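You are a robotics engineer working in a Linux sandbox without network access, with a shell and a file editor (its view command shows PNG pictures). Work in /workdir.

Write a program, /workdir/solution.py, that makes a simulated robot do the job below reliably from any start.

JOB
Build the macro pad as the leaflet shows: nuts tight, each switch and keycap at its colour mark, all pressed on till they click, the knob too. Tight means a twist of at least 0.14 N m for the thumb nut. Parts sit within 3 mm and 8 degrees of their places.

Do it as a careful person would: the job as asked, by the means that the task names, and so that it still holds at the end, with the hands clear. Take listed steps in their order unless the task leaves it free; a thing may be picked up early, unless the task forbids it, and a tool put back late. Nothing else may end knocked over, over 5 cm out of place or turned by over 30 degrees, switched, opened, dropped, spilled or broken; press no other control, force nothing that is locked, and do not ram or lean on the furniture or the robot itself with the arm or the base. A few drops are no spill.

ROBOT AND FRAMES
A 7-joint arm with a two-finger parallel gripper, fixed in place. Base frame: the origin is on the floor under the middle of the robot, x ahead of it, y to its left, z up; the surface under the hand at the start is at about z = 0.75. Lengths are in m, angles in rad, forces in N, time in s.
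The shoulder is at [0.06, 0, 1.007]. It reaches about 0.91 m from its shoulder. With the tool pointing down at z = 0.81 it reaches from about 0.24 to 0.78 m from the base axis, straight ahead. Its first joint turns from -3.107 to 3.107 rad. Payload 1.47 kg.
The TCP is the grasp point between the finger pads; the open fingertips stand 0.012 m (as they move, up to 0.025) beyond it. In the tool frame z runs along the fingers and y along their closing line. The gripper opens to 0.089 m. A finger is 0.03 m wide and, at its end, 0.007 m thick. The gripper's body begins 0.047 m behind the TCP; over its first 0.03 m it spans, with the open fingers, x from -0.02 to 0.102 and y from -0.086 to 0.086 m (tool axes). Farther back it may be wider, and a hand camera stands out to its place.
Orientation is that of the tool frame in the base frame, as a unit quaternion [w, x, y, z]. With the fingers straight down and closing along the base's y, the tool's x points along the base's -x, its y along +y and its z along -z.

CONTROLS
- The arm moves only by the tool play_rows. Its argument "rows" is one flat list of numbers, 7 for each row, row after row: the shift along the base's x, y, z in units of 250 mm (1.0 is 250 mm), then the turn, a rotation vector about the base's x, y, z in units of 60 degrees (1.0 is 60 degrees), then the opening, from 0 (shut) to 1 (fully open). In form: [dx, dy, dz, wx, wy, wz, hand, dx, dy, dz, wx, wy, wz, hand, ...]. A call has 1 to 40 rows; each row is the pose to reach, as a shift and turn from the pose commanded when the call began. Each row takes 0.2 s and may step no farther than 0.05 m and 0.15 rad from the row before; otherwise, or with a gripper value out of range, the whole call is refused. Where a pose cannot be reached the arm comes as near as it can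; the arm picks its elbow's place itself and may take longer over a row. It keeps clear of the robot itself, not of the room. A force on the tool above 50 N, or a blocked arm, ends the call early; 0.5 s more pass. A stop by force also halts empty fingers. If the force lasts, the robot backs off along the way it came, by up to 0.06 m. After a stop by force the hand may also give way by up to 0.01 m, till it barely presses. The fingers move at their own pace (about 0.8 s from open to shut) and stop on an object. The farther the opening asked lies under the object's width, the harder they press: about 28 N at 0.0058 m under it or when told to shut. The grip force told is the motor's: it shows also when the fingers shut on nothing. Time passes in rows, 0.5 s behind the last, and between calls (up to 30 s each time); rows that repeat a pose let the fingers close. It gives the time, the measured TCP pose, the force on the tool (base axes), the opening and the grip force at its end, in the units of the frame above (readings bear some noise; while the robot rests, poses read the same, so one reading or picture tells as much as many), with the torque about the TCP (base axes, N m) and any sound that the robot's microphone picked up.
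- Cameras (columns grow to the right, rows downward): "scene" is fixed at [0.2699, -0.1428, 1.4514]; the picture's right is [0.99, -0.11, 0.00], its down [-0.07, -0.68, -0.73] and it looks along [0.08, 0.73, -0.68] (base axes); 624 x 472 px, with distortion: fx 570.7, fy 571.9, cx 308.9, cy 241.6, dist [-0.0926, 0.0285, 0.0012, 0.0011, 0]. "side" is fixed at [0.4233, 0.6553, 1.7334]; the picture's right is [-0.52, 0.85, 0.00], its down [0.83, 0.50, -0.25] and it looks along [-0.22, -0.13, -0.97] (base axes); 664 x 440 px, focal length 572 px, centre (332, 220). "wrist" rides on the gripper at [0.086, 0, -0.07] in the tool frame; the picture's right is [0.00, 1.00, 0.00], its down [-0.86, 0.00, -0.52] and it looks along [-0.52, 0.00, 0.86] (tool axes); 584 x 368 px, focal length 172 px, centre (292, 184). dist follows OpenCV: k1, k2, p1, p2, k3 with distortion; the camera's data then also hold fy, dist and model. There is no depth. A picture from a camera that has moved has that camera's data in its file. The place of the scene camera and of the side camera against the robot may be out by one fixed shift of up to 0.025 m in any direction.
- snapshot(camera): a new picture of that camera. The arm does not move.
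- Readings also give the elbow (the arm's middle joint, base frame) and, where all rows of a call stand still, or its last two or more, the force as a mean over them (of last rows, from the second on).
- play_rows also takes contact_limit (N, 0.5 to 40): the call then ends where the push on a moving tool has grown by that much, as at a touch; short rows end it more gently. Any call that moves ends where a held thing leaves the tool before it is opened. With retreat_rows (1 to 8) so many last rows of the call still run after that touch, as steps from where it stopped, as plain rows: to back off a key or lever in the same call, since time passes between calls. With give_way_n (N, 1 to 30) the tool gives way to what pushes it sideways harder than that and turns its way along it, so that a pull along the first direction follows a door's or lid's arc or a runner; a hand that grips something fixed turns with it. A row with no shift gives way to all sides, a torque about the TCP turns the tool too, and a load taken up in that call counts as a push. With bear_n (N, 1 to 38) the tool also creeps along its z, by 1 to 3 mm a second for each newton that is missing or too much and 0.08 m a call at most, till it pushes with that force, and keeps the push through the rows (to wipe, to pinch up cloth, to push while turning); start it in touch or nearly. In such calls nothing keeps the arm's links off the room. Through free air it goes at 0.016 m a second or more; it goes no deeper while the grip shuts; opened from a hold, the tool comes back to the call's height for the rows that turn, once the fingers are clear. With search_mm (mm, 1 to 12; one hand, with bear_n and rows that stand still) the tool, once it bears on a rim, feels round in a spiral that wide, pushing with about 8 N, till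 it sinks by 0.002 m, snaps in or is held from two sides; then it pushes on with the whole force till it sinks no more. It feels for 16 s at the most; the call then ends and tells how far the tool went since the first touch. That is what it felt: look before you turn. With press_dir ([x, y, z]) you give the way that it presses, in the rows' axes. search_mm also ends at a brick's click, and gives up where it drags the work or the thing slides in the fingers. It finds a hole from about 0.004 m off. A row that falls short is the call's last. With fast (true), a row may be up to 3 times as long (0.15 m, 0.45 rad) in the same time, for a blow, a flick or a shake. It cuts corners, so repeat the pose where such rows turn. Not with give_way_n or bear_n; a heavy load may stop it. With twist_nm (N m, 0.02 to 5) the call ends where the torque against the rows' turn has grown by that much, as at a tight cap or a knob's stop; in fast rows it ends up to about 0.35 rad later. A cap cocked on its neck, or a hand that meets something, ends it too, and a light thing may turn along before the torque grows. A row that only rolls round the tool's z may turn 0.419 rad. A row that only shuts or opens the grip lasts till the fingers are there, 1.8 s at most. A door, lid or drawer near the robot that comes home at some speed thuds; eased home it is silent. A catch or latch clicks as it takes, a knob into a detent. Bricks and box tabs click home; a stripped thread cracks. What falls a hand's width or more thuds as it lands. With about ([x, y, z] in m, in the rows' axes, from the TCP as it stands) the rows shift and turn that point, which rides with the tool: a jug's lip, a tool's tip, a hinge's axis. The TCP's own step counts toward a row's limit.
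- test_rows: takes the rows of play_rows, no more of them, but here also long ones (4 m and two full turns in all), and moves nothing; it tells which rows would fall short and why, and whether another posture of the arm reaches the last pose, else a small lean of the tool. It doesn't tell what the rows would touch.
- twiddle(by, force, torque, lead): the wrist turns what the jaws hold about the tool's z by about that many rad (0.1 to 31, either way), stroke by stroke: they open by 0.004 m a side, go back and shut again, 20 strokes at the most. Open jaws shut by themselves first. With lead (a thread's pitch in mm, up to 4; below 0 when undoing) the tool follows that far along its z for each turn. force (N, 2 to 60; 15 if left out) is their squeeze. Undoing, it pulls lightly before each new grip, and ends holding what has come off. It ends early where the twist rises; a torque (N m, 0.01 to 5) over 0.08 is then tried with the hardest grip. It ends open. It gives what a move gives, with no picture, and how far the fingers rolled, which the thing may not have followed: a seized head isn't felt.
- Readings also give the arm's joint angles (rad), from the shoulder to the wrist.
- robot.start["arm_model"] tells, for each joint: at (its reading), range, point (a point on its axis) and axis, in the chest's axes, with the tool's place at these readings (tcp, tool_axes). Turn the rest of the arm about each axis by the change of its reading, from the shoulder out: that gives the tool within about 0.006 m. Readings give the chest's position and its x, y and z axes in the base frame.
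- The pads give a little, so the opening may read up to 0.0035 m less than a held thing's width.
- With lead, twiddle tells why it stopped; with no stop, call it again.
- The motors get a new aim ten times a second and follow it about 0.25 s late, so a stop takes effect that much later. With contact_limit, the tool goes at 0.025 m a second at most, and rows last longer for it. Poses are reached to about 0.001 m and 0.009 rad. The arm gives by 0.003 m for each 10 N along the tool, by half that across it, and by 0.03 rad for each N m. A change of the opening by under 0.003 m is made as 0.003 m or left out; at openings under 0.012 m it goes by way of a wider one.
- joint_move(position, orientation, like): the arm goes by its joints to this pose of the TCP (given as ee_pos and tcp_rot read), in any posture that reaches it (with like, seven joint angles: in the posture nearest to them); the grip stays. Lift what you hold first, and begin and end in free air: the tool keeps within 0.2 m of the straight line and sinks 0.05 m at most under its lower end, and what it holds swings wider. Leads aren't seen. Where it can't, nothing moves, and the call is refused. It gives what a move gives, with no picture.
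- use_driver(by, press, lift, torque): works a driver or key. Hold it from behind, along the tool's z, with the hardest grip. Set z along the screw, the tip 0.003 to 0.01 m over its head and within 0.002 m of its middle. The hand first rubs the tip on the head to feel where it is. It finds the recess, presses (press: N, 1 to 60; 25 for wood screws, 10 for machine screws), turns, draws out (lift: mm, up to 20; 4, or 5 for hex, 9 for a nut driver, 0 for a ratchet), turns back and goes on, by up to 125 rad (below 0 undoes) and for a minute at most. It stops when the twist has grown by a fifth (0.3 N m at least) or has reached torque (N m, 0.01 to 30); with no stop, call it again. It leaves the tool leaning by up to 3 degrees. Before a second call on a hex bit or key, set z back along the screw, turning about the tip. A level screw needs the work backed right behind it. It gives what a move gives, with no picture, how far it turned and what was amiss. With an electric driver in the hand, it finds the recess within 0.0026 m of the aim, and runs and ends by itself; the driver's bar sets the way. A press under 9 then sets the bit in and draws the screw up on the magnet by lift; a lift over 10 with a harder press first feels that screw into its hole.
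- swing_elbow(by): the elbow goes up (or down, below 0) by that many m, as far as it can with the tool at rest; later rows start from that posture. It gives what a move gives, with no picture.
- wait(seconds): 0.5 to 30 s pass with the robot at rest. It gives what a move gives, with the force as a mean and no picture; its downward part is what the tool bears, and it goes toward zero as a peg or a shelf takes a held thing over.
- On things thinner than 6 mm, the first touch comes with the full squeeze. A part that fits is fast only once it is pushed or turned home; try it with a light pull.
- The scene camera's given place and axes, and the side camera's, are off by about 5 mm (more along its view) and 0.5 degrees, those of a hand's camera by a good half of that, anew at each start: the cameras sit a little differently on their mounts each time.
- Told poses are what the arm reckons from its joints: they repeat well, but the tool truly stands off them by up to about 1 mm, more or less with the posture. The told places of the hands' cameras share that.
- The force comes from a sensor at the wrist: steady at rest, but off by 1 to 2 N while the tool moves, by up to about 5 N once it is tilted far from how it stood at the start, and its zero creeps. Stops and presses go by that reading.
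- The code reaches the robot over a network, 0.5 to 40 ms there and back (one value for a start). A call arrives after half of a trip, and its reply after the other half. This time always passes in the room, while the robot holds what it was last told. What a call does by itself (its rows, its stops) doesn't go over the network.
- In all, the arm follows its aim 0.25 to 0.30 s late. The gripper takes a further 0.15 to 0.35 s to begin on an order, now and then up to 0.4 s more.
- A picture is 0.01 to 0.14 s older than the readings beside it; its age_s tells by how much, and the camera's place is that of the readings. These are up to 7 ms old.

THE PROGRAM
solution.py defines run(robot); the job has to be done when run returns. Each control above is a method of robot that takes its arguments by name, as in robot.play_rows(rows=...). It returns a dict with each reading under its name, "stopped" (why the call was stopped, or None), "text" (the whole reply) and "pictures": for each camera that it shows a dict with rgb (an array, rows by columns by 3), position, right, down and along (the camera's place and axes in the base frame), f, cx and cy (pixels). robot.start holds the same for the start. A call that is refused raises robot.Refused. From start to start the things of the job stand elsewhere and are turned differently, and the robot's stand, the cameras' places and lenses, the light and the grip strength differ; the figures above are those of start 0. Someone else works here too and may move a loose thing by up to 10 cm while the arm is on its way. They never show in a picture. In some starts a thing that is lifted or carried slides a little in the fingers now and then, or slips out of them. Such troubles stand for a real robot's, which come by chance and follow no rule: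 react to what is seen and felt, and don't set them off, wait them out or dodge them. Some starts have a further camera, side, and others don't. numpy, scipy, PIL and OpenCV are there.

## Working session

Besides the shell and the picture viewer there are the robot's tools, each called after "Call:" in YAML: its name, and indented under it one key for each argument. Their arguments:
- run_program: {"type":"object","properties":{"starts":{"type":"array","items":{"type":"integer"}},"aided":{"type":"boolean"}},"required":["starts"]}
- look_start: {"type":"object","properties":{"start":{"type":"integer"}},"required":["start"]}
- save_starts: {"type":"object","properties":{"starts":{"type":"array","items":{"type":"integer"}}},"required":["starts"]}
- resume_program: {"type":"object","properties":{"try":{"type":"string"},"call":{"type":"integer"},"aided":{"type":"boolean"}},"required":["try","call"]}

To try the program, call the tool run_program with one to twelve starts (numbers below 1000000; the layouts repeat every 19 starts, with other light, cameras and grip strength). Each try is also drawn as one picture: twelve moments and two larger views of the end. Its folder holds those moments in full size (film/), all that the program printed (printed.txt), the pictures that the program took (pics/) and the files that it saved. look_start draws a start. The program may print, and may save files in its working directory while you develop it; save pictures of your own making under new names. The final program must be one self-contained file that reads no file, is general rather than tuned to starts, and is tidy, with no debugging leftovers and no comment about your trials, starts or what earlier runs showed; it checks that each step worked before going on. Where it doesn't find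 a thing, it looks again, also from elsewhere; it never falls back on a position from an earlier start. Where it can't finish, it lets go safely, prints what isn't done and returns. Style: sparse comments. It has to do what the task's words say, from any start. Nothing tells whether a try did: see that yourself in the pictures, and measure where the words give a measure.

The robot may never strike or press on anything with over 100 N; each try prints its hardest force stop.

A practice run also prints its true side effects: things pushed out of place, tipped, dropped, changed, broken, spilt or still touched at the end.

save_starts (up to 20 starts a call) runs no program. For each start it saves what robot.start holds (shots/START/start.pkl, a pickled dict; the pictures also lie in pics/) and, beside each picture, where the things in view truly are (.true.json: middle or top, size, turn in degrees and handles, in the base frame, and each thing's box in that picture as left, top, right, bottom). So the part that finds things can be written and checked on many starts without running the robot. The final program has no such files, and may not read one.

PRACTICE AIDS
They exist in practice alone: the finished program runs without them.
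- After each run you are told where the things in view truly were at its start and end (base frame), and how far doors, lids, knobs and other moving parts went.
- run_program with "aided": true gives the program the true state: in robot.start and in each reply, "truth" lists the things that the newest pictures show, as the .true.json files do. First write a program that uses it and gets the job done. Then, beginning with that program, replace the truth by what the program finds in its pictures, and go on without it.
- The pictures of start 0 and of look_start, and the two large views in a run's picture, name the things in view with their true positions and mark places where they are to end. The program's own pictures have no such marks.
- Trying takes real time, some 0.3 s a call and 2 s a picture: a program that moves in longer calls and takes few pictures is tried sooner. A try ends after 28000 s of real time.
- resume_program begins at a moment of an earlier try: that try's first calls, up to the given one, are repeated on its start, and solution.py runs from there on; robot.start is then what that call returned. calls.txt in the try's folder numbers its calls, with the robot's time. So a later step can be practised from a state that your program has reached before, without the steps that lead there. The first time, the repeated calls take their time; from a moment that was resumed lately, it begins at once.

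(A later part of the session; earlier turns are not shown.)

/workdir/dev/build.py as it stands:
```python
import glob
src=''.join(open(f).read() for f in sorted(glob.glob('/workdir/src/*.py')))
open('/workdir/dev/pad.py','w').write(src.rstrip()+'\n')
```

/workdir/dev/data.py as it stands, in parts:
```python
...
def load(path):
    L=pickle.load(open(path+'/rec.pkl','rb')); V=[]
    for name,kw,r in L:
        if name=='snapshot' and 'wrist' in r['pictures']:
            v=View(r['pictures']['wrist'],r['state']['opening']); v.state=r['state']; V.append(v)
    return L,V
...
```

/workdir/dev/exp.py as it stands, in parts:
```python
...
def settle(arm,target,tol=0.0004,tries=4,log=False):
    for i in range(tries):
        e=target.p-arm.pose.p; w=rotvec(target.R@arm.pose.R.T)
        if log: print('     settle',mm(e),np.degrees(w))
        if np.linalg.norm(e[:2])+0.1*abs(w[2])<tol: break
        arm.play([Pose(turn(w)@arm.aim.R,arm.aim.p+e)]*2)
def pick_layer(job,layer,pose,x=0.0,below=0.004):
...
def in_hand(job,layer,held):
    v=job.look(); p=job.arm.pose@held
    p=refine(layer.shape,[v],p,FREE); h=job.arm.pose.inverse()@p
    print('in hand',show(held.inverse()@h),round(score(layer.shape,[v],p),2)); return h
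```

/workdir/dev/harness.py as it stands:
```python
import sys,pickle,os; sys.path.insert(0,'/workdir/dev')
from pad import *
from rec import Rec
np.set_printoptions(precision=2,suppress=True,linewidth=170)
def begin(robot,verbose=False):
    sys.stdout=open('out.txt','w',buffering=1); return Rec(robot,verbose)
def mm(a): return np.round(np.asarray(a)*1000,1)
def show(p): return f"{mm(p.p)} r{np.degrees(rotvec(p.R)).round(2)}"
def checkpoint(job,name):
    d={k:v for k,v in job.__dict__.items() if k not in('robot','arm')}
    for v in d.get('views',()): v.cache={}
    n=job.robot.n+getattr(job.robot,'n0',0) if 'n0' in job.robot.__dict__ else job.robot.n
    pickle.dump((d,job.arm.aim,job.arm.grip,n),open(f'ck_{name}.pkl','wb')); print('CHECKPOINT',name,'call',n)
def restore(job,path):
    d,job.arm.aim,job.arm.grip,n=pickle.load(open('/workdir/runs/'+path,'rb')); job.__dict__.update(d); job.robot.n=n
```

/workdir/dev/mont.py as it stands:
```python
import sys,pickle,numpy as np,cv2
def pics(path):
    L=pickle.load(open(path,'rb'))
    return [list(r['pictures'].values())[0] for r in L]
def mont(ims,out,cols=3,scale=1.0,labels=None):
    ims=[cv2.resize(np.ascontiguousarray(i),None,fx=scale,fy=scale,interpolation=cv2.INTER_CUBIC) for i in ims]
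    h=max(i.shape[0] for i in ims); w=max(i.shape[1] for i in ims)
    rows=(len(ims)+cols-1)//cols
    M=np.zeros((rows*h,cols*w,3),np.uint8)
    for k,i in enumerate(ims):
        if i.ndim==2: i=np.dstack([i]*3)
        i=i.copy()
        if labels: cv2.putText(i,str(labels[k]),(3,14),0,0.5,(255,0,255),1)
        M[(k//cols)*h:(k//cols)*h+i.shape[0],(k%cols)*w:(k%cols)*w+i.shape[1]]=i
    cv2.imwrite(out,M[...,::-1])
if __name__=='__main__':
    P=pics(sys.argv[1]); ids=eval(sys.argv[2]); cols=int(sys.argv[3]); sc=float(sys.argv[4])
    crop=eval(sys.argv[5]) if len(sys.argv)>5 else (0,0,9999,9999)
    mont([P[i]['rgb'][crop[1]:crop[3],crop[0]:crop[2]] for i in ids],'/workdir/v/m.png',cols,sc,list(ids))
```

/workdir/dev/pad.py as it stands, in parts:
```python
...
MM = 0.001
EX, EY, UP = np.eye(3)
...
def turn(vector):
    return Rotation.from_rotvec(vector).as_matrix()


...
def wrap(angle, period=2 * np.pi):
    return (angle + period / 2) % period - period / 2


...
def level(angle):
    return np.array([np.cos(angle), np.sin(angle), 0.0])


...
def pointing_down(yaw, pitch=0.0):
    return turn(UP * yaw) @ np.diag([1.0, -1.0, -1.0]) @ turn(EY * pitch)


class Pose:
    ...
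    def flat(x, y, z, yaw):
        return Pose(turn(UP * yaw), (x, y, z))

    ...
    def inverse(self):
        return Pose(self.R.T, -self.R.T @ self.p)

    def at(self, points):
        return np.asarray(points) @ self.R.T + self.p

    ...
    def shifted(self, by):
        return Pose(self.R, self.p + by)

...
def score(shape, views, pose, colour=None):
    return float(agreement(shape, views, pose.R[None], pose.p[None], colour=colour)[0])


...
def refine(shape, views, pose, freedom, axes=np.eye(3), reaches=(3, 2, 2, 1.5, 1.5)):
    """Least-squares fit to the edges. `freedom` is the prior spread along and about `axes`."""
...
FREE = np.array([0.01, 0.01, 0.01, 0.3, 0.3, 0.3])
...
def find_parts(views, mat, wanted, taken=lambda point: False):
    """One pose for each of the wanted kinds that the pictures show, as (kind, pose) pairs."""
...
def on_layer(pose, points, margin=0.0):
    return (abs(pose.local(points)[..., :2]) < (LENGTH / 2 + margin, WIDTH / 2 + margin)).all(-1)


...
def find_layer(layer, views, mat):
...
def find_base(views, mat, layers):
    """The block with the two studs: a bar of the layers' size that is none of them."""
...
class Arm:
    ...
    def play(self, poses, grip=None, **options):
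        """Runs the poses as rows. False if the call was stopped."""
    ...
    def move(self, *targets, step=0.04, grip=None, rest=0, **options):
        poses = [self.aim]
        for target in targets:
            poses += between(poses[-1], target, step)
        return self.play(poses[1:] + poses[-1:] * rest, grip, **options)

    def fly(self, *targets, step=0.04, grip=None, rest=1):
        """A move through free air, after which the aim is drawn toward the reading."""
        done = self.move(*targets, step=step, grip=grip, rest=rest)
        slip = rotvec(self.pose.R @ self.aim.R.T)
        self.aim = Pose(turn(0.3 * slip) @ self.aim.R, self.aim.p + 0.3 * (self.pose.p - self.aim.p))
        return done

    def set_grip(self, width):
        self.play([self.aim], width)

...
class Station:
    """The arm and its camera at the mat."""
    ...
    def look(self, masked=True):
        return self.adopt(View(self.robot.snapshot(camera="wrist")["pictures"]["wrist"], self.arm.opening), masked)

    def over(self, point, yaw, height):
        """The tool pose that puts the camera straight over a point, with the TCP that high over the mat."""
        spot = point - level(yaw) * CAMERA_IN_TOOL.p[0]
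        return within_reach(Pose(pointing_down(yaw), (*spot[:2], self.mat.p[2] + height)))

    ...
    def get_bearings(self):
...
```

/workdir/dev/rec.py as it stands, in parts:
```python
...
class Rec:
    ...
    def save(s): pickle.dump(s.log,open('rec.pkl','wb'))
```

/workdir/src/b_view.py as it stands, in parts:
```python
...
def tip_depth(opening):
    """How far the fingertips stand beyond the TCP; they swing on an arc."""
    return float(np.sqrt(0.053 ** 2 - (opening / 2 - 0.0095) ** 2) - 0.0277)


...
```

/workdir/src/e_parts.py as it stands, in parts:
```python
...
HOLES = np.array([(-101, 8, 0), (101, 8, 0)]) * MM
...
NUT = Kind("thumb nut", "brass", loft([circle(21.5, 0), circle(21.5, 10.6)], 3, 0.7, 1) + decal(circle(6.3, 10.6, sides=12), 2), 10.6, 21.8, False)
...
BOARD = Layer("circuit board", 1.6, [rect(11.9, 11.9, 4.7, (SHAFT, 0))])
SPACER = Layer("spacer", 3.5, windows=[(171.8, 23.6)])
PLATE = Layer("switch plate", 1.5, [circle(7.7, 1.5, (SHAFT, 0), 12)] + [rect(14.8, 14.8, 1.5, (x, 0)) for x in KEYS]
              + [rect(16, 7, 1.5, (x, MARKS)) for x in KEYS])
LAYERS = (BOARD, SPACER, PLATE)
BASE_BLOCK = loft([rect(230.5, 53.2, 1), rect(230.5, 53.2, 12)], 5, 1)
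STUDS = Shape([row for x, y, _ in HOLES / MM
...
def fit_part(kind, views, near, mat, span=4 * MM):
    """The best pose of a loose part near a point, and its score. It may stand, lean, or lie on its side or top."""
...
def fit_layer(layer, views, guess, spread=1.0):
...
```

Call:
resume_program:
  try: "008_start12"
  call: 50

```text
start 12: the program ran to its end; ended at 162 s after 88 calls; force stops 0; side effects: macro pcb is still touched; picture: runs/009_start12/film.png
truly, at the start (base frame, m): circuit board middle [0.269, 0.615, 0.773], turned -45.0 degrees; spacer frame middle [0.15, 0.52, 0.766], turned 142.0 degrees; switch plate middle [0.215, 0.569, 0.765], turned -45.0 degrees; thumb nut middle [0.583, 0.299, 0.761], turned 148.0 degrees; thumb nut middle [0.677, 0.298, 0.76], turned 150.0 degrees; red key switch middle [0.428, 0.32, 0.764], turned -132.0 degrees; orange key switch middle [0.336, 0.442, 0.764], turned -45.0 degrees; yellow key switch middle [0.513, 0.265, 0.764], turned -45.0 degrees; green key switch middle [0.373, 0.456, 0.764], turned 52.0 degrees; blue key switch middle [0.501, 0.298, 0.764], turned 65.0 degrees; purple key switch middle [0.372, 0.375, 0.764], turned 125.0 degrees; red keycap middle [0.322, 0.357, 0.761], turned -45.0 degrees; orange keycap middle [0.438, 0.241, 0.761], turned 100.0 degrees; yellow keycap middle [0.302, 0.302, 0.761], turned 3.0 degrees; green keycap middle [0.481, 0.218, 0.761], turned -139.0 degrees; blue keycap middle [0.243, 0.396, 0.761], turned 168.0 degrees
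truly, at the end (base frame, m): circuit board middle [0.457, 0.448, 0.801], turned -45.0 degrees; spacer frame middle [0.151, 0.52, 0.766], turned 142.0 degrees; switch plate middle [0.216, 0.569, 0.765], turned -45.0 degrees; thumb nut middle [0.583, 0.299, 0.761], turned 148.0 degrees; thumb nut middle [0.676, 0.299, 0.76], turned 149.0 degrees; red key switch middle [0.428, 0.32, 0.764], turned -132.0 degrees; orange key switch middle [0.336, 0.442, 0.764], turned -45.0 degrees; yellow key switch middle [0.513, 0.265, 0.764], turned -45.0 degrees; green key switch middle [0.373, 0.456, 0.764], turned 52.0 degrees; blue key switch middle [0.501, 0.298, 0.764], turned 65.0 degrees; purple key switch middle [0.372, 0.375, 0.764], turned 125.0 degrees; red keycap middle [0.322, 0.357, 0.761], turned -45.0 degrees; orange keycap middle [0.438, 0.241, 0.761], turned 100.0 degrees; yellow keycap middle [0.302, 0.302, 0.761], turned 3.0 degrees; green keycap middle [0.481, 0.218, 0.761], turned -139.0 degrees; blue keycap middle [0.243, 0.396, 0.761], turned 168.0 degrees
```

```bash
cd /workdir; cat $(ls -d runs/* | tail -1)/out.txt | grep -v 'the force on the tool changed' | cut -c1-200
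```

```text
circuit board [268.7 615.5 761.8] r[ -0.25  -0.69 -44.72] 0.7483916751846759
grip 0.0539 27.8 [0.2 0.3 0.4]
in hand [-0.   0.5 -1.8] r[0.31 0.86 0.3 ] 0.73
in hand [-1.1 -0.1  0.2] r[-0.48 -0.47 -0.19] 0.73
CHECKPOINT b call 61
     settle [-0.4  0.3 -0. ] [-0.18  0.09  0.01]
     settle [ 0.6 -0.7  0.2] [-0.12 -0.06  0.01]
     settle [ 0.2 -0.  -0.6] [0.33 0.13 0.01]
OFF (0, 0) [-0.  -0.2 33.6] -> [ 0.7  0.1 21.7] r[-0.14 -0.33 -0.01] [ 0.1  0.1 -0.5] [-0.01  0.03  0.  ] False
in hand [-0.1 -0.  -0.3] r[-0.6   0.05  0.01] 0.74
OFF (0, 1) [-0.1  1.1 32.9] -> [ 0.1  0.9 28.7] r[-0.03 -0.22 -0.15] [-0.8 -0.4  0.5] [-0.1  -0.05 -0.09] True
in hand [-0.1 -0.2  0.1] r[ 0.16 -0.03  0.06] 0.73
OFF (0, 2) [ 0.5  1.3 33.3] -> [ 0.6  1.9 30. ] r[-0.36  0.04  0.06] [0.  0.4 0.1] [-0.07 -0.02  0.01] True
in hand [ 0.2  0.4 -0.1] r[ 0.17  0.03 -0.03] 0.72
OFF (0, 3) [-0.3  3.  32.8] -> [ 0.2  3.4 29.9] r[-0.19  0.06  0.04] [0.  0.1 0.3] [-0.06 -0.04  0.01] True
in hand [-0.1 -0.3 -0.2] r[-0.11 -0.01 -0.02] 0.72
OFF (0, -1) [ 0.5 -0.6 32.6] -> [-0.1 -1.  21.8] r[ 0.11 -0.03  0.02] [ 0.   0.2 -0.4] [-0.02  0.01  0.01] False
in hand [0.2 0.2 0.5] r[-0.17 -0.05 -0.03] 0.72
OFF (0, -2) [ 0.1 -2.2 33.5] -> [ 0.2 -2.2 29.5] r[-0.01 -0.18 -0.01] [0.  0.2 0. ] [-0.04 -0.04  0.01] True
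in hand [-0.2 -0.2  0. ] r[ 0.49 -0.02  0.01] 0.72
OFF (0, -3) [-0.3 -3.2 33.7] -> [-0.  -2.9 29.6] r[ 0.03 -0.02 -0.  ] [0.1 0.3 0.2] [-0.05 -0.02  0.03] True
in hand [ 0.5  0.4 -0.3] r[-0.11 -0.01  0.  ] 0.73
OFF (1, 0) [ 1.2 -0.2 32.7] -> [ 1.1  0.2 22. ] r[ 0.39  0.05 -0.  ] [-1.4  1.9 -0.1] [0.06 0.04 0.02] False
in hand [ 0.7 -0.3 -0.2] r[-0.04  0.06  0.03] 0.73
OFF (2, 0) [ 2.2  0.1 33.4] -> [ 2.   0.5 28.3] r[ 0.37 -0.26  0.02] [-0.2  0.3  0.1] [-0.04 -0.02 -0.01] True
in hand [ 0.1  0.2 -0.2] r[ 0.01 -0.02 -0.01] 0.74
OFF (3, 0) [ 3.2 -0.1 32.7] -> [ 3.1  0.2 28.5] r[ 0.13 -0.26 -0.14] [-0.5  0.   0.6] [-0.03 -0.03  0.  ] True
in hand [ 0.1 -0.   0.2] r[-0.02  0.06  0.07] 0.73
OFF (-1, 0) [-0.   0.4 33.4] -> [ 0.3  0.1 25.4] r[ 0.16 -0.05 -0.17] [ 0.5 -0.6 -0.7] [-0.04 -0.01 -0.01] True
in hand [-0.2 -0.2  0. ] r[-0.27 -0.12  0.05] 0.72
OFF (-2, 0) [-1.8  0.3 33.3] -> [-1.9  0.2 28.6] r[ 0.15 -0.18 -0.13] [ 0.  -0.1  0.6] [0.   0.07 0.02] True
in hand [-0.1  0.2 -0.4] r[ 0.4  -0.1   0.01] 0.73
OFF (-3, 0) [-3.  -0.4 32.9] -> [-2.7  0.7 28.8] r[-0.01 -0.15 -0.12] [-0.3  0.4  0.2] [-0.08 -0.06  0.01] True
in hand [-0.7 -0.3  0.3] r[ 0.21 -0.19 -0.05] 0.72
```

```bash
cd /workdir; cat > solution.py <<'E'
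import sys; sys.path.insert(0,'/workdir/dev')
from exp import *
def run(robot):
    robot=begin(robot); job=Station(robot); arm=job.arm; restore(job,'009_start12/ck_b.pkl')
    try:
        base=job.base; top=base.shifted(0.033*UP)
        held=in_hand(job,BOARD,arm.pose.inverse()@top)
        for off in[(0.5,-0.3),(2.5,0),(0,2),(-2,-1.5)]:
            t=top.shifted(base.R@np.r_[off,0]*MM)@held.inverse()
            arm.move(t,rest=1)
            arm.move(arm.aim.shifted(-0.0025*UP),step=0.0015,contact_limit=2)
            arm.play([arm.aim]*4,bear_n=6,search_mm=4); print(arm.text.split('\n')[-1], arm.text.split('\n')[-2])
            p=base.inverse()@arm.pose@held
            print('OFF',off,'->',show(p),arm.force,arm.torque,arm.opening)
            arm.move(arm.aim.shifted((0.033-p.p[2])*UP),step=0.004,rest=1); held=in_hand(job,BOARD,held)
        t=top.shifted(base.R@np.r_[0.6,-0.4,0]*MM)@held.inverse(); arm.move(t,rest=1); settle(arm,t)
        arm.move(arm.aim.shifted(-0.011*UP),step=0.0015,contact_limit=3); a=arm.aim
        for d in(0.002,0.004,0):
            arm.move(a.shifted(-base.R[:,1]*d),rest=2); print('side',d,show(base.inverse()@arm.pose@held),arm.force)
        arm.move(arm.aim.shifted(-0.011*UP),step=0.0015,contact_limit=3); print(show(base.inverse()@arm.pose@held))
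        arm.set_grip(0.062); arm.fly(arm.aim.shifted(0.04*UP),step=0.01); v=job.look()
        print('board',show(base.inverse()@refine(BOARD.shape,[v],base.shifted(0.013*UP),FREE)))
        checkpoint(job,'c')
    finally: robot.save()
E
```

```text
(no output)
```

Call:
resume_program:
  try: "009_start12"
  call: 61

```text
start 12: the program ran to its end; ended at 163 s after 34 calls; force stops 0; side effects: none; picture: runs/010_start12/film.png
truly, at the start (base frame, m): circuit board middle [0.269, 0.615, 0.773], turned -45.0 degrees; spacer frame middle [0.15, 0.52, 0.766], turned 142.0 degrees; switch plate middle [0.215, 0.569, 0.765], turned -45.0 degrees; thumb nut middle [0.583, 0.299, 0.761], turned 148.0 degrees; thumb nut middle [0.677, 0.298, 0.76], turned 150.0 degrees; red key switch middle [0.428, 0.32, 0.764], turned -132.0 degrees; orange key switch middle [0.336, 0.442, 0.764], turned -45.0 degrees; yellow key switch middle [0.513, 0.265, 0.764], turned -45.0 degrees; green key switch middle [0.373, 0.456, 0.764], turned 52.0 degrees; blue key switch middle [0.501, 0.298, 0.764], turned 65.0 degrees; purple key switch middle [0.372, 0.375, 0.764], turned 125.0 degrees; red keycap middle [0.322, 0.357, 0.761], turned -45.0 degrees; orange keycap middle [0.438, 0.241, 0.761], turned 100.0 degrees; yellow keycap middle [0.302, 0.302, 0.761], turned 3.0 degrees; green keycap middle [0.481, 0.218, 0.761], turned -139.0 degrees; blue keycap middle [0.243, 0.396, 0.761], turned 168.0 degrees
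truly, at the end (base frame, m): circuit board middle [0.458, 0.444, 0.788], turned -45.0 degrees; spacer frame middle [0.151, 0.52, 0.766], turned 142.0 degrees; switch plate middle [0.216, 0.57, 0.765], turned -45.0 degrees; thumb nut middle [0.583, 0.299, 0.761], turned 148.0 degrees; thumb nut middle [0.676, 0.298, 0.76], turned 148.0 degrees; red key switch middle [0.429, 0.32, 0.764], turned -132.0 degrees; orange key switch middle [0.336, 0.442, 0.764], turned -45.0 degrees; yellow key switch middle [0.513, 0.266, 0.764], turned -45.0 degrees; green key switch middle [0.373, 0.456, 0.764], turned 52.0 degrees; blue key switch middle [0.501, 0.298, 0.764], turned 65.0 degrees; purple key switch middle [0.372, 0.375, 0.764], turned 125.0 degrees; red keycap middle [0.322, 0.358, 0.761], turned -45.0 degrees; orange keycap middle [0.438, 0.242, 0.761], turned 100.0 degrees; yellow keycap middle [0.302, 0.302, 0.761], turned 3.0 degrees; green keycap middle [0.481, 0.218, 0.761], turned -139.0 degrees; blue keycap middle [0.243, 0.396, 0.761], turned 168.0 degrees
```

```bash
cd /workdir; cat $(ls -d runs/* | tail -1)/out.txt | grep -v 'the force on the tool changed' | cut -c1-330
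```

```text
in hand [-0.3 -0.1  2.3] r[ 0.42 -0.45 -0.13] 0.73
  #65 t107.1 play_rows {'bear_n': 6, 'search_mm': 4} [0.4604, 0.4476, 0.792] F [-2.5, 3.7, 4.5] T -0.36 o 0.0539 28.2 the tool went since the first touch: [0.0012, 0.0002, 0.0006]
chest axes: [[1.0, -0.0001, 0.0001], [0.0001, 1.0, 0.0], [-0.0001, 0.0, 1.0]] chest position: [0.0, 0.0001, 1.0071]
OFF (0.5, -0.3) -> [ 0.8  1.5 19. ] r[0.64 0.53 1.67] [-2.5  3.7  4.5] [ 0.29  0.12 -0.36] 0.0539
in hand [-0.1  0.4 -0.9] r[ 0.74 -1.25 -0.19] 0.6
  #70 t124.0 play_rows {'bear_n': 6, 'search_mm': 4} [0.4619, 0.4473, 0.7943] F [-0.2, 0.8, 1.6] T 0.03 o 0.0537 28.0 the tool went since the first touch: [-0.002, 0.0045, -0.0078] | stopped in row 4: it sank and bears again, or is held from two sides; the c
stopped in row 4: it sank and bears again, or is held from two sides; the commanded pose is now the measured one chest axes: [[1.0, 0.0, 0.0], [0.0, 1.0, 0.0], [0.0, 0.0, 1.0]]
OFF (2.5, 0) -> [ 0.8  2.3 20.4] r[-0.02  2.91 -0.06] [-0.2  0.8  1.6] [-0.04  0.01  0.03] 0.0537
in hand [ 0.7  0.  -0.1] r[0.45 0.29 0.21] 0.62
  #75 t136.8 play_rows {'bear_n': 6, 'search_mm': 4} [0.4597, 0.4484, 0.7926] F [-0.9, -0.9, 2.1] T 0.06 o 0.0537 27.5 the tool went since the first touch: [-0.0011, -0.0012, -0.0049] | stopped in row 4: it sank and bears again, or is held from two sides; the c
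stopped in row 4: it sank and bears again, or is held from two sides; the commanded pose is now the measured one chest axes: [[1.0, 0.0, 0.0001], [0.0, 1.0, 0.0001], [-0.0001, -0.0001, 1.0]]
OFF (0, 2) -> [-0.2  1.6 18.6] r[0.56 1.15 1.31] [-0.9 -0.9  2.1] [-0.01 -0.08  0.06] 0.0537
in hand [ 0.7 -0.   0.8] r[-0.18  1.13 -0.12] 0.6
  #80 t147.0 play_rows {'bear_n': 6, 'search_mm': 4} [0.4564, 0.4463, 0.7936] F [-0.1, -0.6, 2.2] T 0.0 o 0.0539 27.6 the tool went since the first touch: [0.0004, -0.0029, -0.007] | stopped in row 4: it sank and bears again, or is held from two sides; the c
stopped in row 4: it sank and bears again, or is held from two sides; the commanded pose is now the measured one chest axes: [[1.0, 0.0, 0.0], [0.0, 1.0, 0.0001], [0.0, -0.0001, 1.0]]
OFF (-2, -1.5) -> [ 1.2 -2.1 20.4] r[ 0.91 -2.62 -0.57] [-0.1 -0.6  2.2] [0.03 0.01 0.  ] 0.0539
in hand [-1.   0.4  0.2] r[-0.28 -0.66  0.68] 0.57
side 0.002 [ 0.6 -3.1 27.7] r[-0.01  0.05  0.06] [-0.1  0.2 -0.5]
side 0.004 [ 0.6 -4.8 28.3] r[ 0.03 -0.06 -0.2 ] [0.2 0.4 1. ]
side 0 [ 0.4 -1.1 27.6] r[-0.24 -0.29  0.17] [-1.2 -0.4 -0.9]
[ 0.8 -1.3 25. ] r[-0.09 -0.36 -0.19]
board [ 2.  -0.4 12.8] r[-0.53  0.96  0.64]
CHECKPOINT c call 95
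```

```bash
cd /workdir/dev; cat > t8.py <<'E'
from data import *
L,V=load('/workdir/runs/010_start12')
mont([V[i].raw.astype(np.uint8)[:330,130:460] for i in range(len(V))],'/workdir/v/m.png',3,1.6,list(range(9)))
E
python3 t8.py
```

```text
(no output)
```

View /workdir/v/m.png

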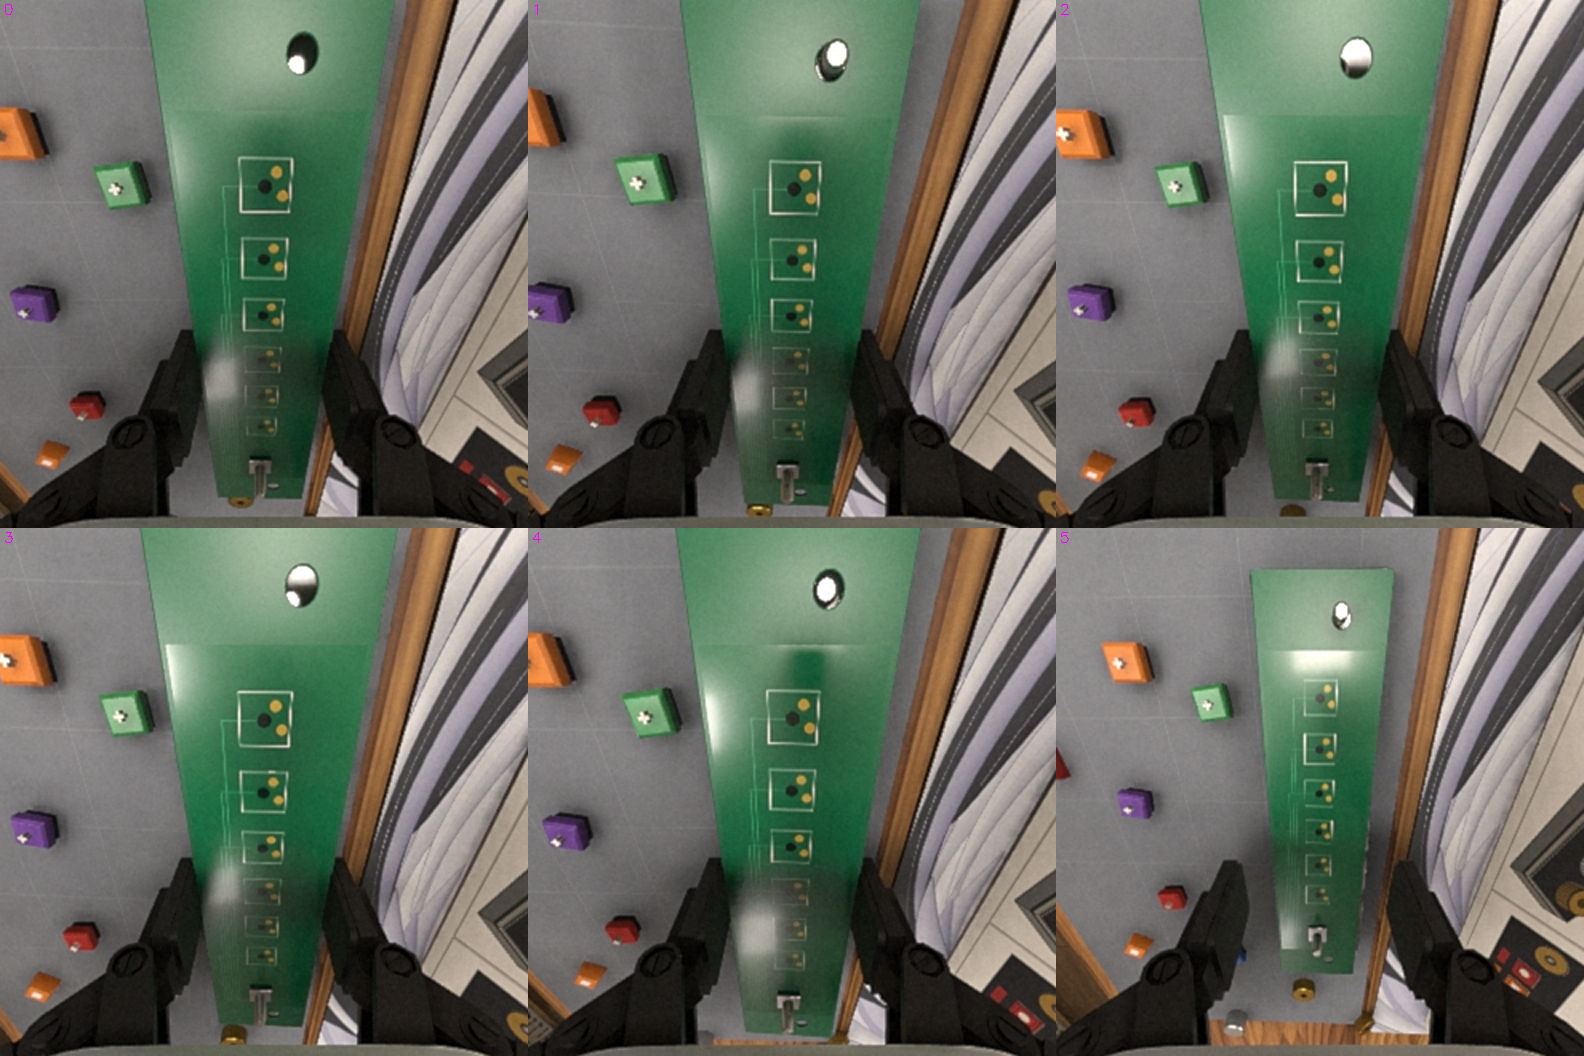

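```bash
cd /workdir; sed -i 's/loft(\[rect(230.5, 53.2, 1), rect(230.5, 53.2, 12)\], 5, 1)/loft([rect(230.5, 53.2, z, (0, 0.35)) for z in (1, 12)], 5, 1)/' src/e_parts.py; python3 dev/build.py; cat >> dev/exp.py <<'E'
def feel_in(job,held,mouth,hover,depth,pins,clear,spread,limit=2.5,tries=12):
    arm=job.arm; rng=np.random.default_rng(1); E=rng.normal(size=(1500,3))*spread; w=np.ones(len(E))
    def passes(e):
        d=E-e; return np.prod([1/(1+np.exp(np.minimum(30,(np.hypot(d[:,0],d[:,1]+d[:,2]*x)-clear)/0.00012))) for x in pins],0)
    for i in range(tries):
        e=np.zeros(3) if i==0 else max(E[:300],key=lambda e:passes(e)@w)
        t=mouth@Pose.flat(e[0],e[1],hover,e[2])@held.inverse()
        arm.move(t,step=0.005,rest=1); settle(arm,t,0.0005,2)
        arm.move(arm.aim.shifted(-(hover+depth)*UP),step=0.0015,contact_limit=limit)
        p=mouth.inverse()@arm.pose@held
        print('  try',i,mm(e[:2]),'->',show(p),arm.force,arm.torque,bool(arm.stopped))
        if p.p[2]<-0.6*depth: return True
        w*=1-0.9*passes(np.r_[p.p[:2],p.yaw])
        arm.move(arm.aim.shifted((hover-p.p[2])*UP),step=0.004)
def place_layer(job,layer,held,seat,top):
    arm=job.arm; mouth=job.base.shifted(top*UP)
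    t=mouth.shifted(0.005*UP)@held.inverse()
    arm.fly(t.shifted(0.025*UP),t,step=0.025); held=in_hand(job,layer,held)
    feel_in(job,held,mouth,0.003,top-seat-0.004,(-0.101,0.101),0.0009,(0.0007,0.0006,0.002))
    arm.set_grip(0.062); arm.fly(arm.aim.shifted(0.04*UP),step=0.01); v=job.look()
    print(layer.name,'placed',show(job.base.inverse()@fit_layer(layer,[v],job.base.shifted(seat*UP),0.5)))
def close_look(job,kind,pose,yaw):
    arm=job.arm; C=[]
    for d,h in((0.0,0.055),(0.045,0.05)):
        arm.fly(job.over(pose.p+level(yaw)*d,yaw,h),grip=kind.width+0.012); C.append(job.look())
    s,p=fit_part(kind,C,pose.p,job.mat,0.002); p=refine(kind.shape,C,p,FREE*(1,1,1,p.tilt>0,p.tilt>0,kind.square))
    print(kind.name,round(s,2),show(p)); return p
def pick_small(job,kind,pose,yaw,tip,off=0.0):
    arm=job.arm
    if kind.square: yaw+=wrap(pose.yaw-yaw,np.pi/2)
    arm.fly(Pose(arm.aim.R,(*arm.aim.p[:2],0.85)),job.over(pose.p,yaw,0.09))
    pose=close_look(job,kind,pose,yaw)
    if kind.square: yaw+=wrap(pose.yaw-yaw,np.pi/2)
    g=Pose(pointing_down(yaw),pose.p-level(yaw)*off+UP*(tip_depth(kind.width)+tip-kind.height/2))
    arm.fly(g.shifted(0.02*UP)); arm.move(g,step=0.005,contact_limit=4,rest=1); arm.set_grip(kind.width-0.008); print('grip',arm.opening,arm.squeeze,arm.force)
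    held=arm.pose.inverse()@Pose(turn(UP*yaw),pose.p); held.p[1]=0
    arm.fly(g.shifted(0.05*UP),step=0.015)
    return held
def in_hand_small(job,kind,held):
    v=job.look(); p=job.arm.pose@held
    p=refine(kind.shape,[v],p,np.array([0.002,0.0007,0.001,0.0,0.05,0.0]),axes=job.arm.pose.R); h=job.arm.pose.inverse()@p
    print('in hand',show(held.inverse()@h),round(score(kind.shape,[v],p,kind.colour),2)); return h
E
cat > solution.py <<'E'
import sys; sys.path.insert(0,'/workdir/dev')
from exp import *
def run(robot):
    robot=begin(robot); job=Station(robot); arm=job.arm; restore(job,'008_start12/ck_a.pkl')
    try:
        base=job.base=Pose(job.base.R,np.array((0.4594,0.4471,0.7555))-0.00035*job.base.R[:,1])
        for layer,seat,top in((BOARD,0.014,0.0293),(SPACER,0.0156,0.0293),(PLATE,0.0191,0.0326)):
            p=job.layers[layer.name]
            if abs(wrap(p.yaw-base.yaw))>2:
                p=p@Pose.flat(0,0,0,np.pi); held=None
                b=job.base; job.base=b@Pose.flat(0,0,0,np.pi); held=pick_layer(job,layer,job.layers[layer.name],below=0.003) ; job.base=b
            else: held=pick_layer(job,layer,p,below=0.003)
            held=in_hand(job,layer,held); arm.fly(arm.aim.shifted(0.02*UP))
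            place_layer(job,layer,held,seat,top)
        checkpoint(job,'d')
        p=[p for n,p in job.parts if n=='thumb nut' and p.tilt<0.1][0]; yaw=base.yaw+np.pi
        held=pick_small(job,NUT,p,yaw,0.002); held=in_hand_small(job,NUT,held)
        mouth=Pose(turn(UP*yaw),base.at(HOLES[1]+UP*(0.0293+0.0053))); t=mouth.shifted(0.004*UP)@held.inverse()
        arm.fly(t.shifted(0.025*UP),t); held=in_hand_small(job,NUT,held); job.held=held; job.mouth=mouth
        checkpoint(job,'e')
        for off in[(0,0),(1,0),(2,0),(3,0),(0,1),(0,2),(-1,0),(-2,0),(0,-1),(0,-2)]:
            t=mouth@Pose.flat(off[0]*MM,off[1]*MM,0.003,0)@held.inverse(); arm.move(t,rest=1); settle(arm,t)
            arm.move(arm.aim.shifted(-0.011*UP),step=0.0015,contact_limit=3); p=mouth.inverse()@arm.pose@held
            print('OFF',off,'->',show(p),arm.force,bool(arm.stopped))
            arm.move(arm.aim.shifted((0.003-p.p[2])*UP),step=0.003,rest=1,contact_limit=6)
            if arm.stopped: print('STUCK',arm.force); break
    finally: robot.save()
E
```

```text
(no output)
```

Call:
resume_program:
  try: "008_start12"
  call: 50

```text
start 12: the program ran to its end; ended at 273 s after 156 calls; force stops 0; side effects: none; picture: runs/011_start12/film.png
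truly, at the start (base frame, m): circuit board middle [0.269, 0.615, 0.773], turned -45.0 degrees; spacer frame middle [0.15, 0.52, 0.766], turned 142.0 degrees; switch plate middle [0.215, 0.569, 0.765], turned -45.0 degrees; thumb nut middle [0.583, 0.299, 0.761], turned 148.0 degrees; thumb nut middle [0.677, 0.298, 0.76], turned 150.0 degrees; red key switch middle [0.428, 0.32, 0.764], turned -132.0 degrees; orange key switch middle [0.336, 0.442, 0.764], turned -45.0 degrees; yellow key switch middle [0.513, 0.265, 0.764], turned -45.0 degrees; green key switch middle [0.373, 0.456, 0.764], turned 52.0 degrees; blue key switch middle [0.501, 0.298, 0.764], turned 65.0 degrees; purple key switch middle [0.372, 0.375, 0.764], turned 125.0 degrees; red keycap middle [0.322, 0.357, 0.761], turned -45.0 degrees; orange keycap middle [0.438, 0.241, 0.761], turned 100.0 degrees; yellow keycap middle [0.302, 0.302, 0.761], turned 3.0 degrees; green keycap middle [0.481, 0.218, 0.761], turned -139.0 degrees; blue keycap middle [0.243, 0.396, 0.761], turned 168.0 degrees
truly, at the end (base frame, m): circuit board middle [0.459, 0.446, 0.779], turned -45.0 degrees; spacer frame middle [0.459, 0.446, 0.774], turned -45.0 degrees; switch plate middle [0.213, 0.567, 0.765], turned -45.0 degrees; thumb nut middle [0.522, 0.414, 0.781], turned -74.0 degrees; thumb nut middle [0.676, 0.299, 0.76], turned 148.0 degrees; red key switch middle [0.428, 0.32, 0.764], turned -132.0 degrees; orange key switch middle [0.336, 0.442, 0.764], turned -45.0 degrees; yellow key switch middle [0.513, 0.265, 0.764], turned -45.0 degrees; green key switch middle [0.373, 0.456, 0.764], turned 52.0 degrees; blue key switch middle [0.501, 0.298, 0.764], turned 65.0 degrees; purple key switch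 middle [0.372, 0.375, 0.764], turned 125.0 degrees; red keycap middle [0.322, 0.357, 0.761], turned -45.0 degrees; orange keycap middle [0.438, 0.241, 0.761], turned 100.0 degrees; yellow keycap middle [0.302, 0.302, 0.761], turned 3.0 degrees; green keycap middle [0.481, 0.218, 0.761], turned -139.0 degrees; blue keycap middle [0.243, 0.396, 0.761], turned 168.0 degrees
```

```bash
cd /workdir; cat > dev/out.sh <<'E'
d=${1:-$(ls -d /workdir/runs/* | tail -1)}; grep -v 'the force on the tool changed' $d/out.txt | cut -c1-${2:-200}; grep -A12 Traceback $d/printed.txt
E
sh dev/out.sh
```

```text
circuit board [268.8 615.5 761.8] r[ -0.29  -0.67 -44.7 ] 0.7448922288007557
grip 0.0539 27.8 [0. 0. 0.]
in hand [0.1 0.  0.9] r[ 0.8   0.66 -0.01] 0.72
  #61 t88.2 play_rows {} [0.4591, 0.447, 0.808] F [0.2, 0.8, 0.0] T 0.0 o 0.04 0.1 stopped in row 14: the held thing left the tool; the commanded pose is now 
in hand [ 0.  -0.5  1. ] r[ 2.76 -0.02 -0.17] 0.04
  try 0 [0. 0.] -> [-0.2  0.4 -4.4] r[ 0.13  0.38 -0.09] [0.  0.3 0.6] [-0.03 -0.03  0.  ] True
  try 1 [ 0.4 -0.4] -> [ 0.6  0.1 -4.3] r[-0.05 -0.07 -0.07] [0.  0.3 0.5] [-0.03  0.    0.  ] True
  try 2 [-0.3 -0.5] -> [-0.8 -0.6 -4.4] r[0.13 0.39 0.38] [0.1 0.2 0.6] [-0.02 -0.02  0.  ] True
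  try 3 [-0.1 -0.6] -> [ 0.6  0.  -4.6] r[ 0.39 -0.26 -0.22] [-0.1  0.1  0.8] [-0.02 -0.01  0.  ] True
  try 4 [-0.1 -0.6] -> [-0.4  0.2 -4.5] r[-0.05 -0.08 -0.22] [ 0.1 -0.1  0.8] [-0.02  0.   -0.01] True
  try 5 [ 0.  -0.8] -> [-0.  -0.1 -4.4] r[0.13 0.39 0.38] [-0.4 -0.1  0.8] [-0.03 -0.02  0.  ] True
  try 6 [ 0.  -0.8] -> [-0.  -0.1 -4.3] r[-0.05 -0.07 -0.07] [-0.2  0.1  0.8] [-0.03 -0.02  0.  ] True
  try 7 [ 0.1 -0.9] -> [-0.3 -0.5 -4.4] r[-0.05 -0.06  0.39] [-0.1  0.2  0.6] [-0.01 -0.03 -0.01] True
  try 8 [ 0.1 -0.9] -> [ 0.3 -0.2 -4.5] r[ 0.1  -0.13  0.04] [-0.4 -0.2  0.9] [-0.02 -0.02 -0.01] True
  try 9 [-1.1  0.4] -> [-0.7  1.2 -4.4] r[ 0.1  -0.13  0.04] [0.2 0.3 0.8] [-0.01  0.   -0.01] True
  try 10 [-0.9 -0.5] -> [-1.   0.1 -4.5] r[ 0.1  -0.13  0.04] [-0.2  0.3  0.8] [-0.04 -0.03  0.  ] True
  try 11 [-0.1 -1.1] -> [-0.1 -0.  -4.3] r[ 0.1  -0.13  0.04] [-0.1  0.2  0.8] [-0.01  0.    0.01] True
circuit board placed [-0.8 -0.3 12.5] r[ 0.31 -0.63  0.17]
spacer [150.5 520.8 763.3] r[ -0.04  -0.32 142.15] 0.89346564768728
grip 0.0539 28.0 [ 0.1  0.4 -0.1]
in hand [-0.1 -0.9 -0.4] r[ 0.27 -0.05  0.14] 0.86
in hand [-0.1  1.1  0.7] r[-0.66 -0.17 -0.04] 0.86
  try 0 [0. 0.] -> [-0.1  0.5 -9.1] r[-0.05  0.09  0.09] [0.1 0.3 0.6] [-0.05 -0.01  0.01] True
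spacer placed [ 0.3 -0.1 15.8] r[-0.17 -0.07  0.25]
switch plate [215.6 569.9 763.5] r[ -0.18   0.46 -44.93] 0.6969890710043054
grip 0.0539 27.8 [-0.2  0.3  0.4]
  #141 t188.2 play_rows {} [0.2149, 0.5705, 0.8336] F [0.0, 0.2, 0.1] T 0.0 o 0.0396 0.1 stopped in row 5: the held thing left the tool; the commanded pose is now t
in hand [-0.4  0.6  1.5] r[-3.05  1.23  0.39] 0.0
in hand [ 0.1  0.6 -0.7] r[2.21 0.61 0.1 ] 0.24
  try 0 [0. 0.] -> [-0.4 -0.2 -6.2] r[ 0.04  0.21 -0.28] [-0.2  0.   0.5] [-0.03  0.02  0.01] True
switch plate placed [-0.  -0.2 17.6] r[ 0.39 -0.09  0.25]
CHECKPOINT d call 152
thumb nut 0.88 [583.4 300.5 760.3] r[0. 0. 0.]
grip 0.0211 16.9 [0.1 0.1 0.2]
in hand [ 0.2 -0.3  0.3] r[-0.    0.94 -0.  ] 0.86
  #163 t213.8 play_rows {} [0.5353, 0.3814, 0.8156] F [0.0, 0.3, -0.1] T 0.01 o 0.0112 0.1 stopped in row 5: the held thing left the tool; the commanded pose is now t
in hand [ 1.9 -0.1 -0.3] r[ 0.   -0.32  0.  ] 0.04
CHECKPOINT e call 164
OFF (0, 0) -> [ 0.2  0.7 -7.3] r[-0.02  0.37 -0.  ] [0.  0.3 0.2] False
OFF (1, 0) -> [ 0.9 -0.  -7.9] r[-0.02  0.37 -0.  ] [0.1 0.3 0. ] False
OFF (2, 0) -> [ 1.9  0.3 -8.4] r[0.43 0.18 0.  ] [ 0.   0.3 -0.1] False
OFF (3, 0) -> [ 3.   0.3 -8.3] r[0.43 0.18 0.  ] [-0.2  0.2  0.1] False
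OFF (0, 1) -> [-0.2  0.5 -8.5] r[-0.16 -0.19 -0.  ] [-0.2  0.3  0.1] False
OFF (0, 2) -> [ 0.2  2.4 -8.5] r[0.43 0.18 0.  ] [-0.1  0.3  0. ] False
OFF (-1, 0) -> [-0.5 -0.1 -8.7] r[-0.1  -0.04 -0.  ] [-0.1  0.2  0.2] False
OFF (-2, 0) -> [-2.  -0.4 -8. ] r[-0.1  -0.04 -0.  ] [-0.1  0.2  0.1] False
OFF (0, -1) -> [ 0.4 -0.7 -7.7] r[-0.1  -0.04 -0.  ] [0.  0.2 0.2] False
OFF (0, -2) -> [ 0.1 -2.1 -8.8] r[-0.1  -0.04 -0.  ] [ 0.  -0.3  0.1] False
```

```bash
cd /workdir/dev; cat > t8.py <<'E'
from data import *
L,V=load('/workdir/runs/011_start12')
print(len(V))
ids=[2,3,7,8,12,13,17,18]
mont([V[i].raw.astype(np.uint8)[:330,130:460] for i in ids],'/workdir/v/m.png',4,1.2,ids)
for k,(n,kw,r) in enumerate(L):
    if k+50 in range(55,63) or k+50 in range(136,143) or k+50 in range(157,165): print(k+50,n,kw,r.get('time'),r.get('ee_pos'),r.get('opening'),r.get('gripper_force'),[l for l in r['text'].split('\n') if 'sound' in l or 'stopped' in l or 'heard' in l])
E
python3 t8.py
```

```text
19
55 play_rows {} 79.9 [0.2686, 0.6153, 0.8008] 0.066 0.1 []
56 play_rows {'contact_limit': 4} 81.4 [0.2685, 0.6152, 0.7806] 0.066 0.0 []
57 play_rows {} 82.6 [0.2685, 0.6152, 0.7808] 0.0539 27.8 []
58 play_rows {} 84.1 [0.2688, 0.6157, 0.8311] 0.0539 28.0 []
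59 snapshot {'camera': 'wrist'} None None None None []
60 play_rows {} 85.1 [0.269, 0.6159, 0.8517] 0.0539 27.6 []
61 play_rows {} 88.2 [0.4591, 0.447, 0.808] 0.04 0.1 ['stopped in row 14: the held thing left the tool; the commanded pose is now the measured one']
62 snapshot {'camera': 'wrist'} None None None None []
136 play_rows {} 182.9 [0.2014, 0.5838, 0.8341] 0.0656 0.0 []
137 snapshot {'camera': 'wrist'} None None None None []
138 play_rows {} 183.9 [0.2156, 0.5697, 0.8023] 0.0656 0.1 []
139 play_rows {'contact_limit': 4} 185.5 [0.2155, 0.57, 0.7831] 0.0656 0.0 []
140 play_rows {} 186.6 [0.2154, 0.57, 0.7832] 0.0539 27.8 []
141 play_rows {} 188.2 [0.2149, 0.5705, 0.8336] 0.0396 0.1 ['stopped in row 5: the held thing left the tool; the commanded pose is now the measured one']
142 snapshot {'camera': 'wrist'} None None None None []
157 snapshot {'camera': 'wrist'} None None None None []
158 play_rows {} 207.1 [0.5836, 0.3003, 0.8029] 0.0337 0.1 []
159 play_rows {'contact_limit': 4} 208.8 [0.5829, 0.3008, 0.7825] 0.0337 0.0 []
160 play_rows {} 210.7 [0.5827, 0.3007, 0.7824] 0.0211 16.9 []
161 play_rows {} 212.3 [0.5838, 0.3002, 0.8322] 0.0211 16.2 []
162 snapshot {'camera': 'wrist'} None None None None []
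163 play_rows {} 213.8 [0.5353, 0.3814, 0.8156] 0.0112 0.1 ['stopped in row 5: the held thing left the tool; the commanded pose is now the measured one']
164 snapshot {'camera': 'wrist'} None None None None []
```

View /workdir/v/m.png

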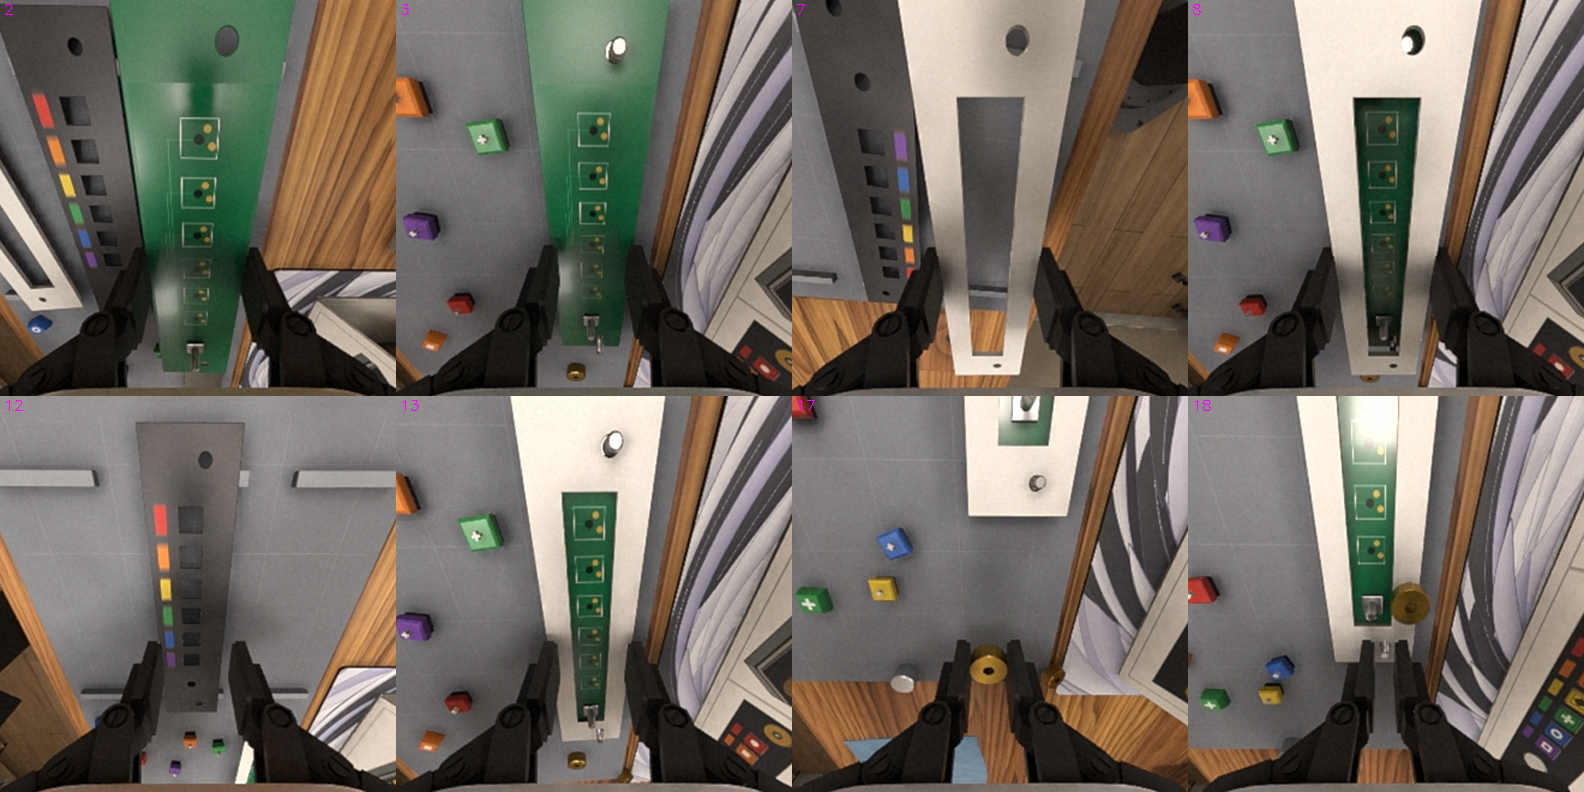

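```bash
cd /workdir; cat > solution.py <<'E'
import sys; sys.path.insert(0,'/workdir/dev')
from exp import *
def run(robot):
    robot=begin(robot); job=Station(robot); arm=job.arm
    try:
        V=job.get_bearings(); mat=job.mat
        job.layers={l.name:find_layer(l,V,mat)[1] for l in LAYERS}
        base=find_base(V,mat,list(job.layers.values()))[1]
        job.parts=[(k.name,p) for k,p in find_parts(V,mat,list(KEYCAPS.values())+list(SWITCHES.values())+[NUT,NUT,KNOB],lambda q:on_layer(base,q) or on_layer(job.layers['switch plate'],q))]
        C=[]
        for x in(0.1,0.0,-0.09):
            arm.fly(job.over(base.at((-x-0.05,0,0)),base.yaw+np.pi,0.075),grip=0.07); C.append(job.look())
        base=job.base=refine(BASE_BLOCK+STUDS,C,base,FREE*(1,1,1,0,0,1)); print('base',show(base))
        for layer,seat,top in((BOARD,0.014,0.0293),(SPACER,0.0156,0.0293),(PLATE,0.0191,0.0326)):
            p=job.layers[layer.name]
            if abs(wrap(p.yaw-base.yaw))>2:
                b=job.base; job.base=b@Pose.flat(0,0,0,np.pi); held=pick_layer(job,layer,job.layers[layer.name],below=0.003) ; job.base=b
            else: held=pick_layer(job,layer,p,below=0.003)
            held=in_hand(job,layer,held); arm.fly(arm.aim.shifted(0.02*UP))
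            place_layer(job,layer,held,seat,top)
        checkpoint(job,'d')
        p=[p for n,p in job.parts if n=='thumb nut' and p.tilt<0.1][0]; yaw=base.yaw+np.pi
        held=pick_small(job,NUT,p,yaw,0.002); held=in_hand_small(job,NUT,held)
        mouth=Pose(turn(UP*yaw),base.at(HOLES[1]+UP*(0.0293+0.0053))); t=mouth.shifted(0.004*UP)@held.inverse()
        arm.fly(t.shifted(0.025*UP),t); held=in_hand_small(job,NUT,held); job.held=held; job.mouth=mouth
        checkpoint(job,'e')
        for off in[(0,0),(1,0),(2,0),(3,0),(0,1),(0,2),(-1,0),(-2,0),(0,-1),(0,-2)]:
            t=mouth@Pose.flat(off[0]*MM,off[1]*MM,0.003,0)@held.inverse(); arm.move(t,rest=1); settle(arm,t)
            arm.move(arm.aim.shifted(-0.011*UP),step=0.0015,contact_limit=3); p=mouth.inverse()@arm.pose@held
            print('OFF',off,'->',mm(p.p),arm.force,bool(arm.stopped))
            arm.move(arm.aim.shifted((0.003-p.p[2])*UP),step=0.003,rest=1,contact_limit=6)
            if arm.stopped: print('STUCK',arm.force); break
    finally: robot.save()
E
sed -i 's/tries=12/tries=5/' dev/exp.py
```

```text
(no output)
```

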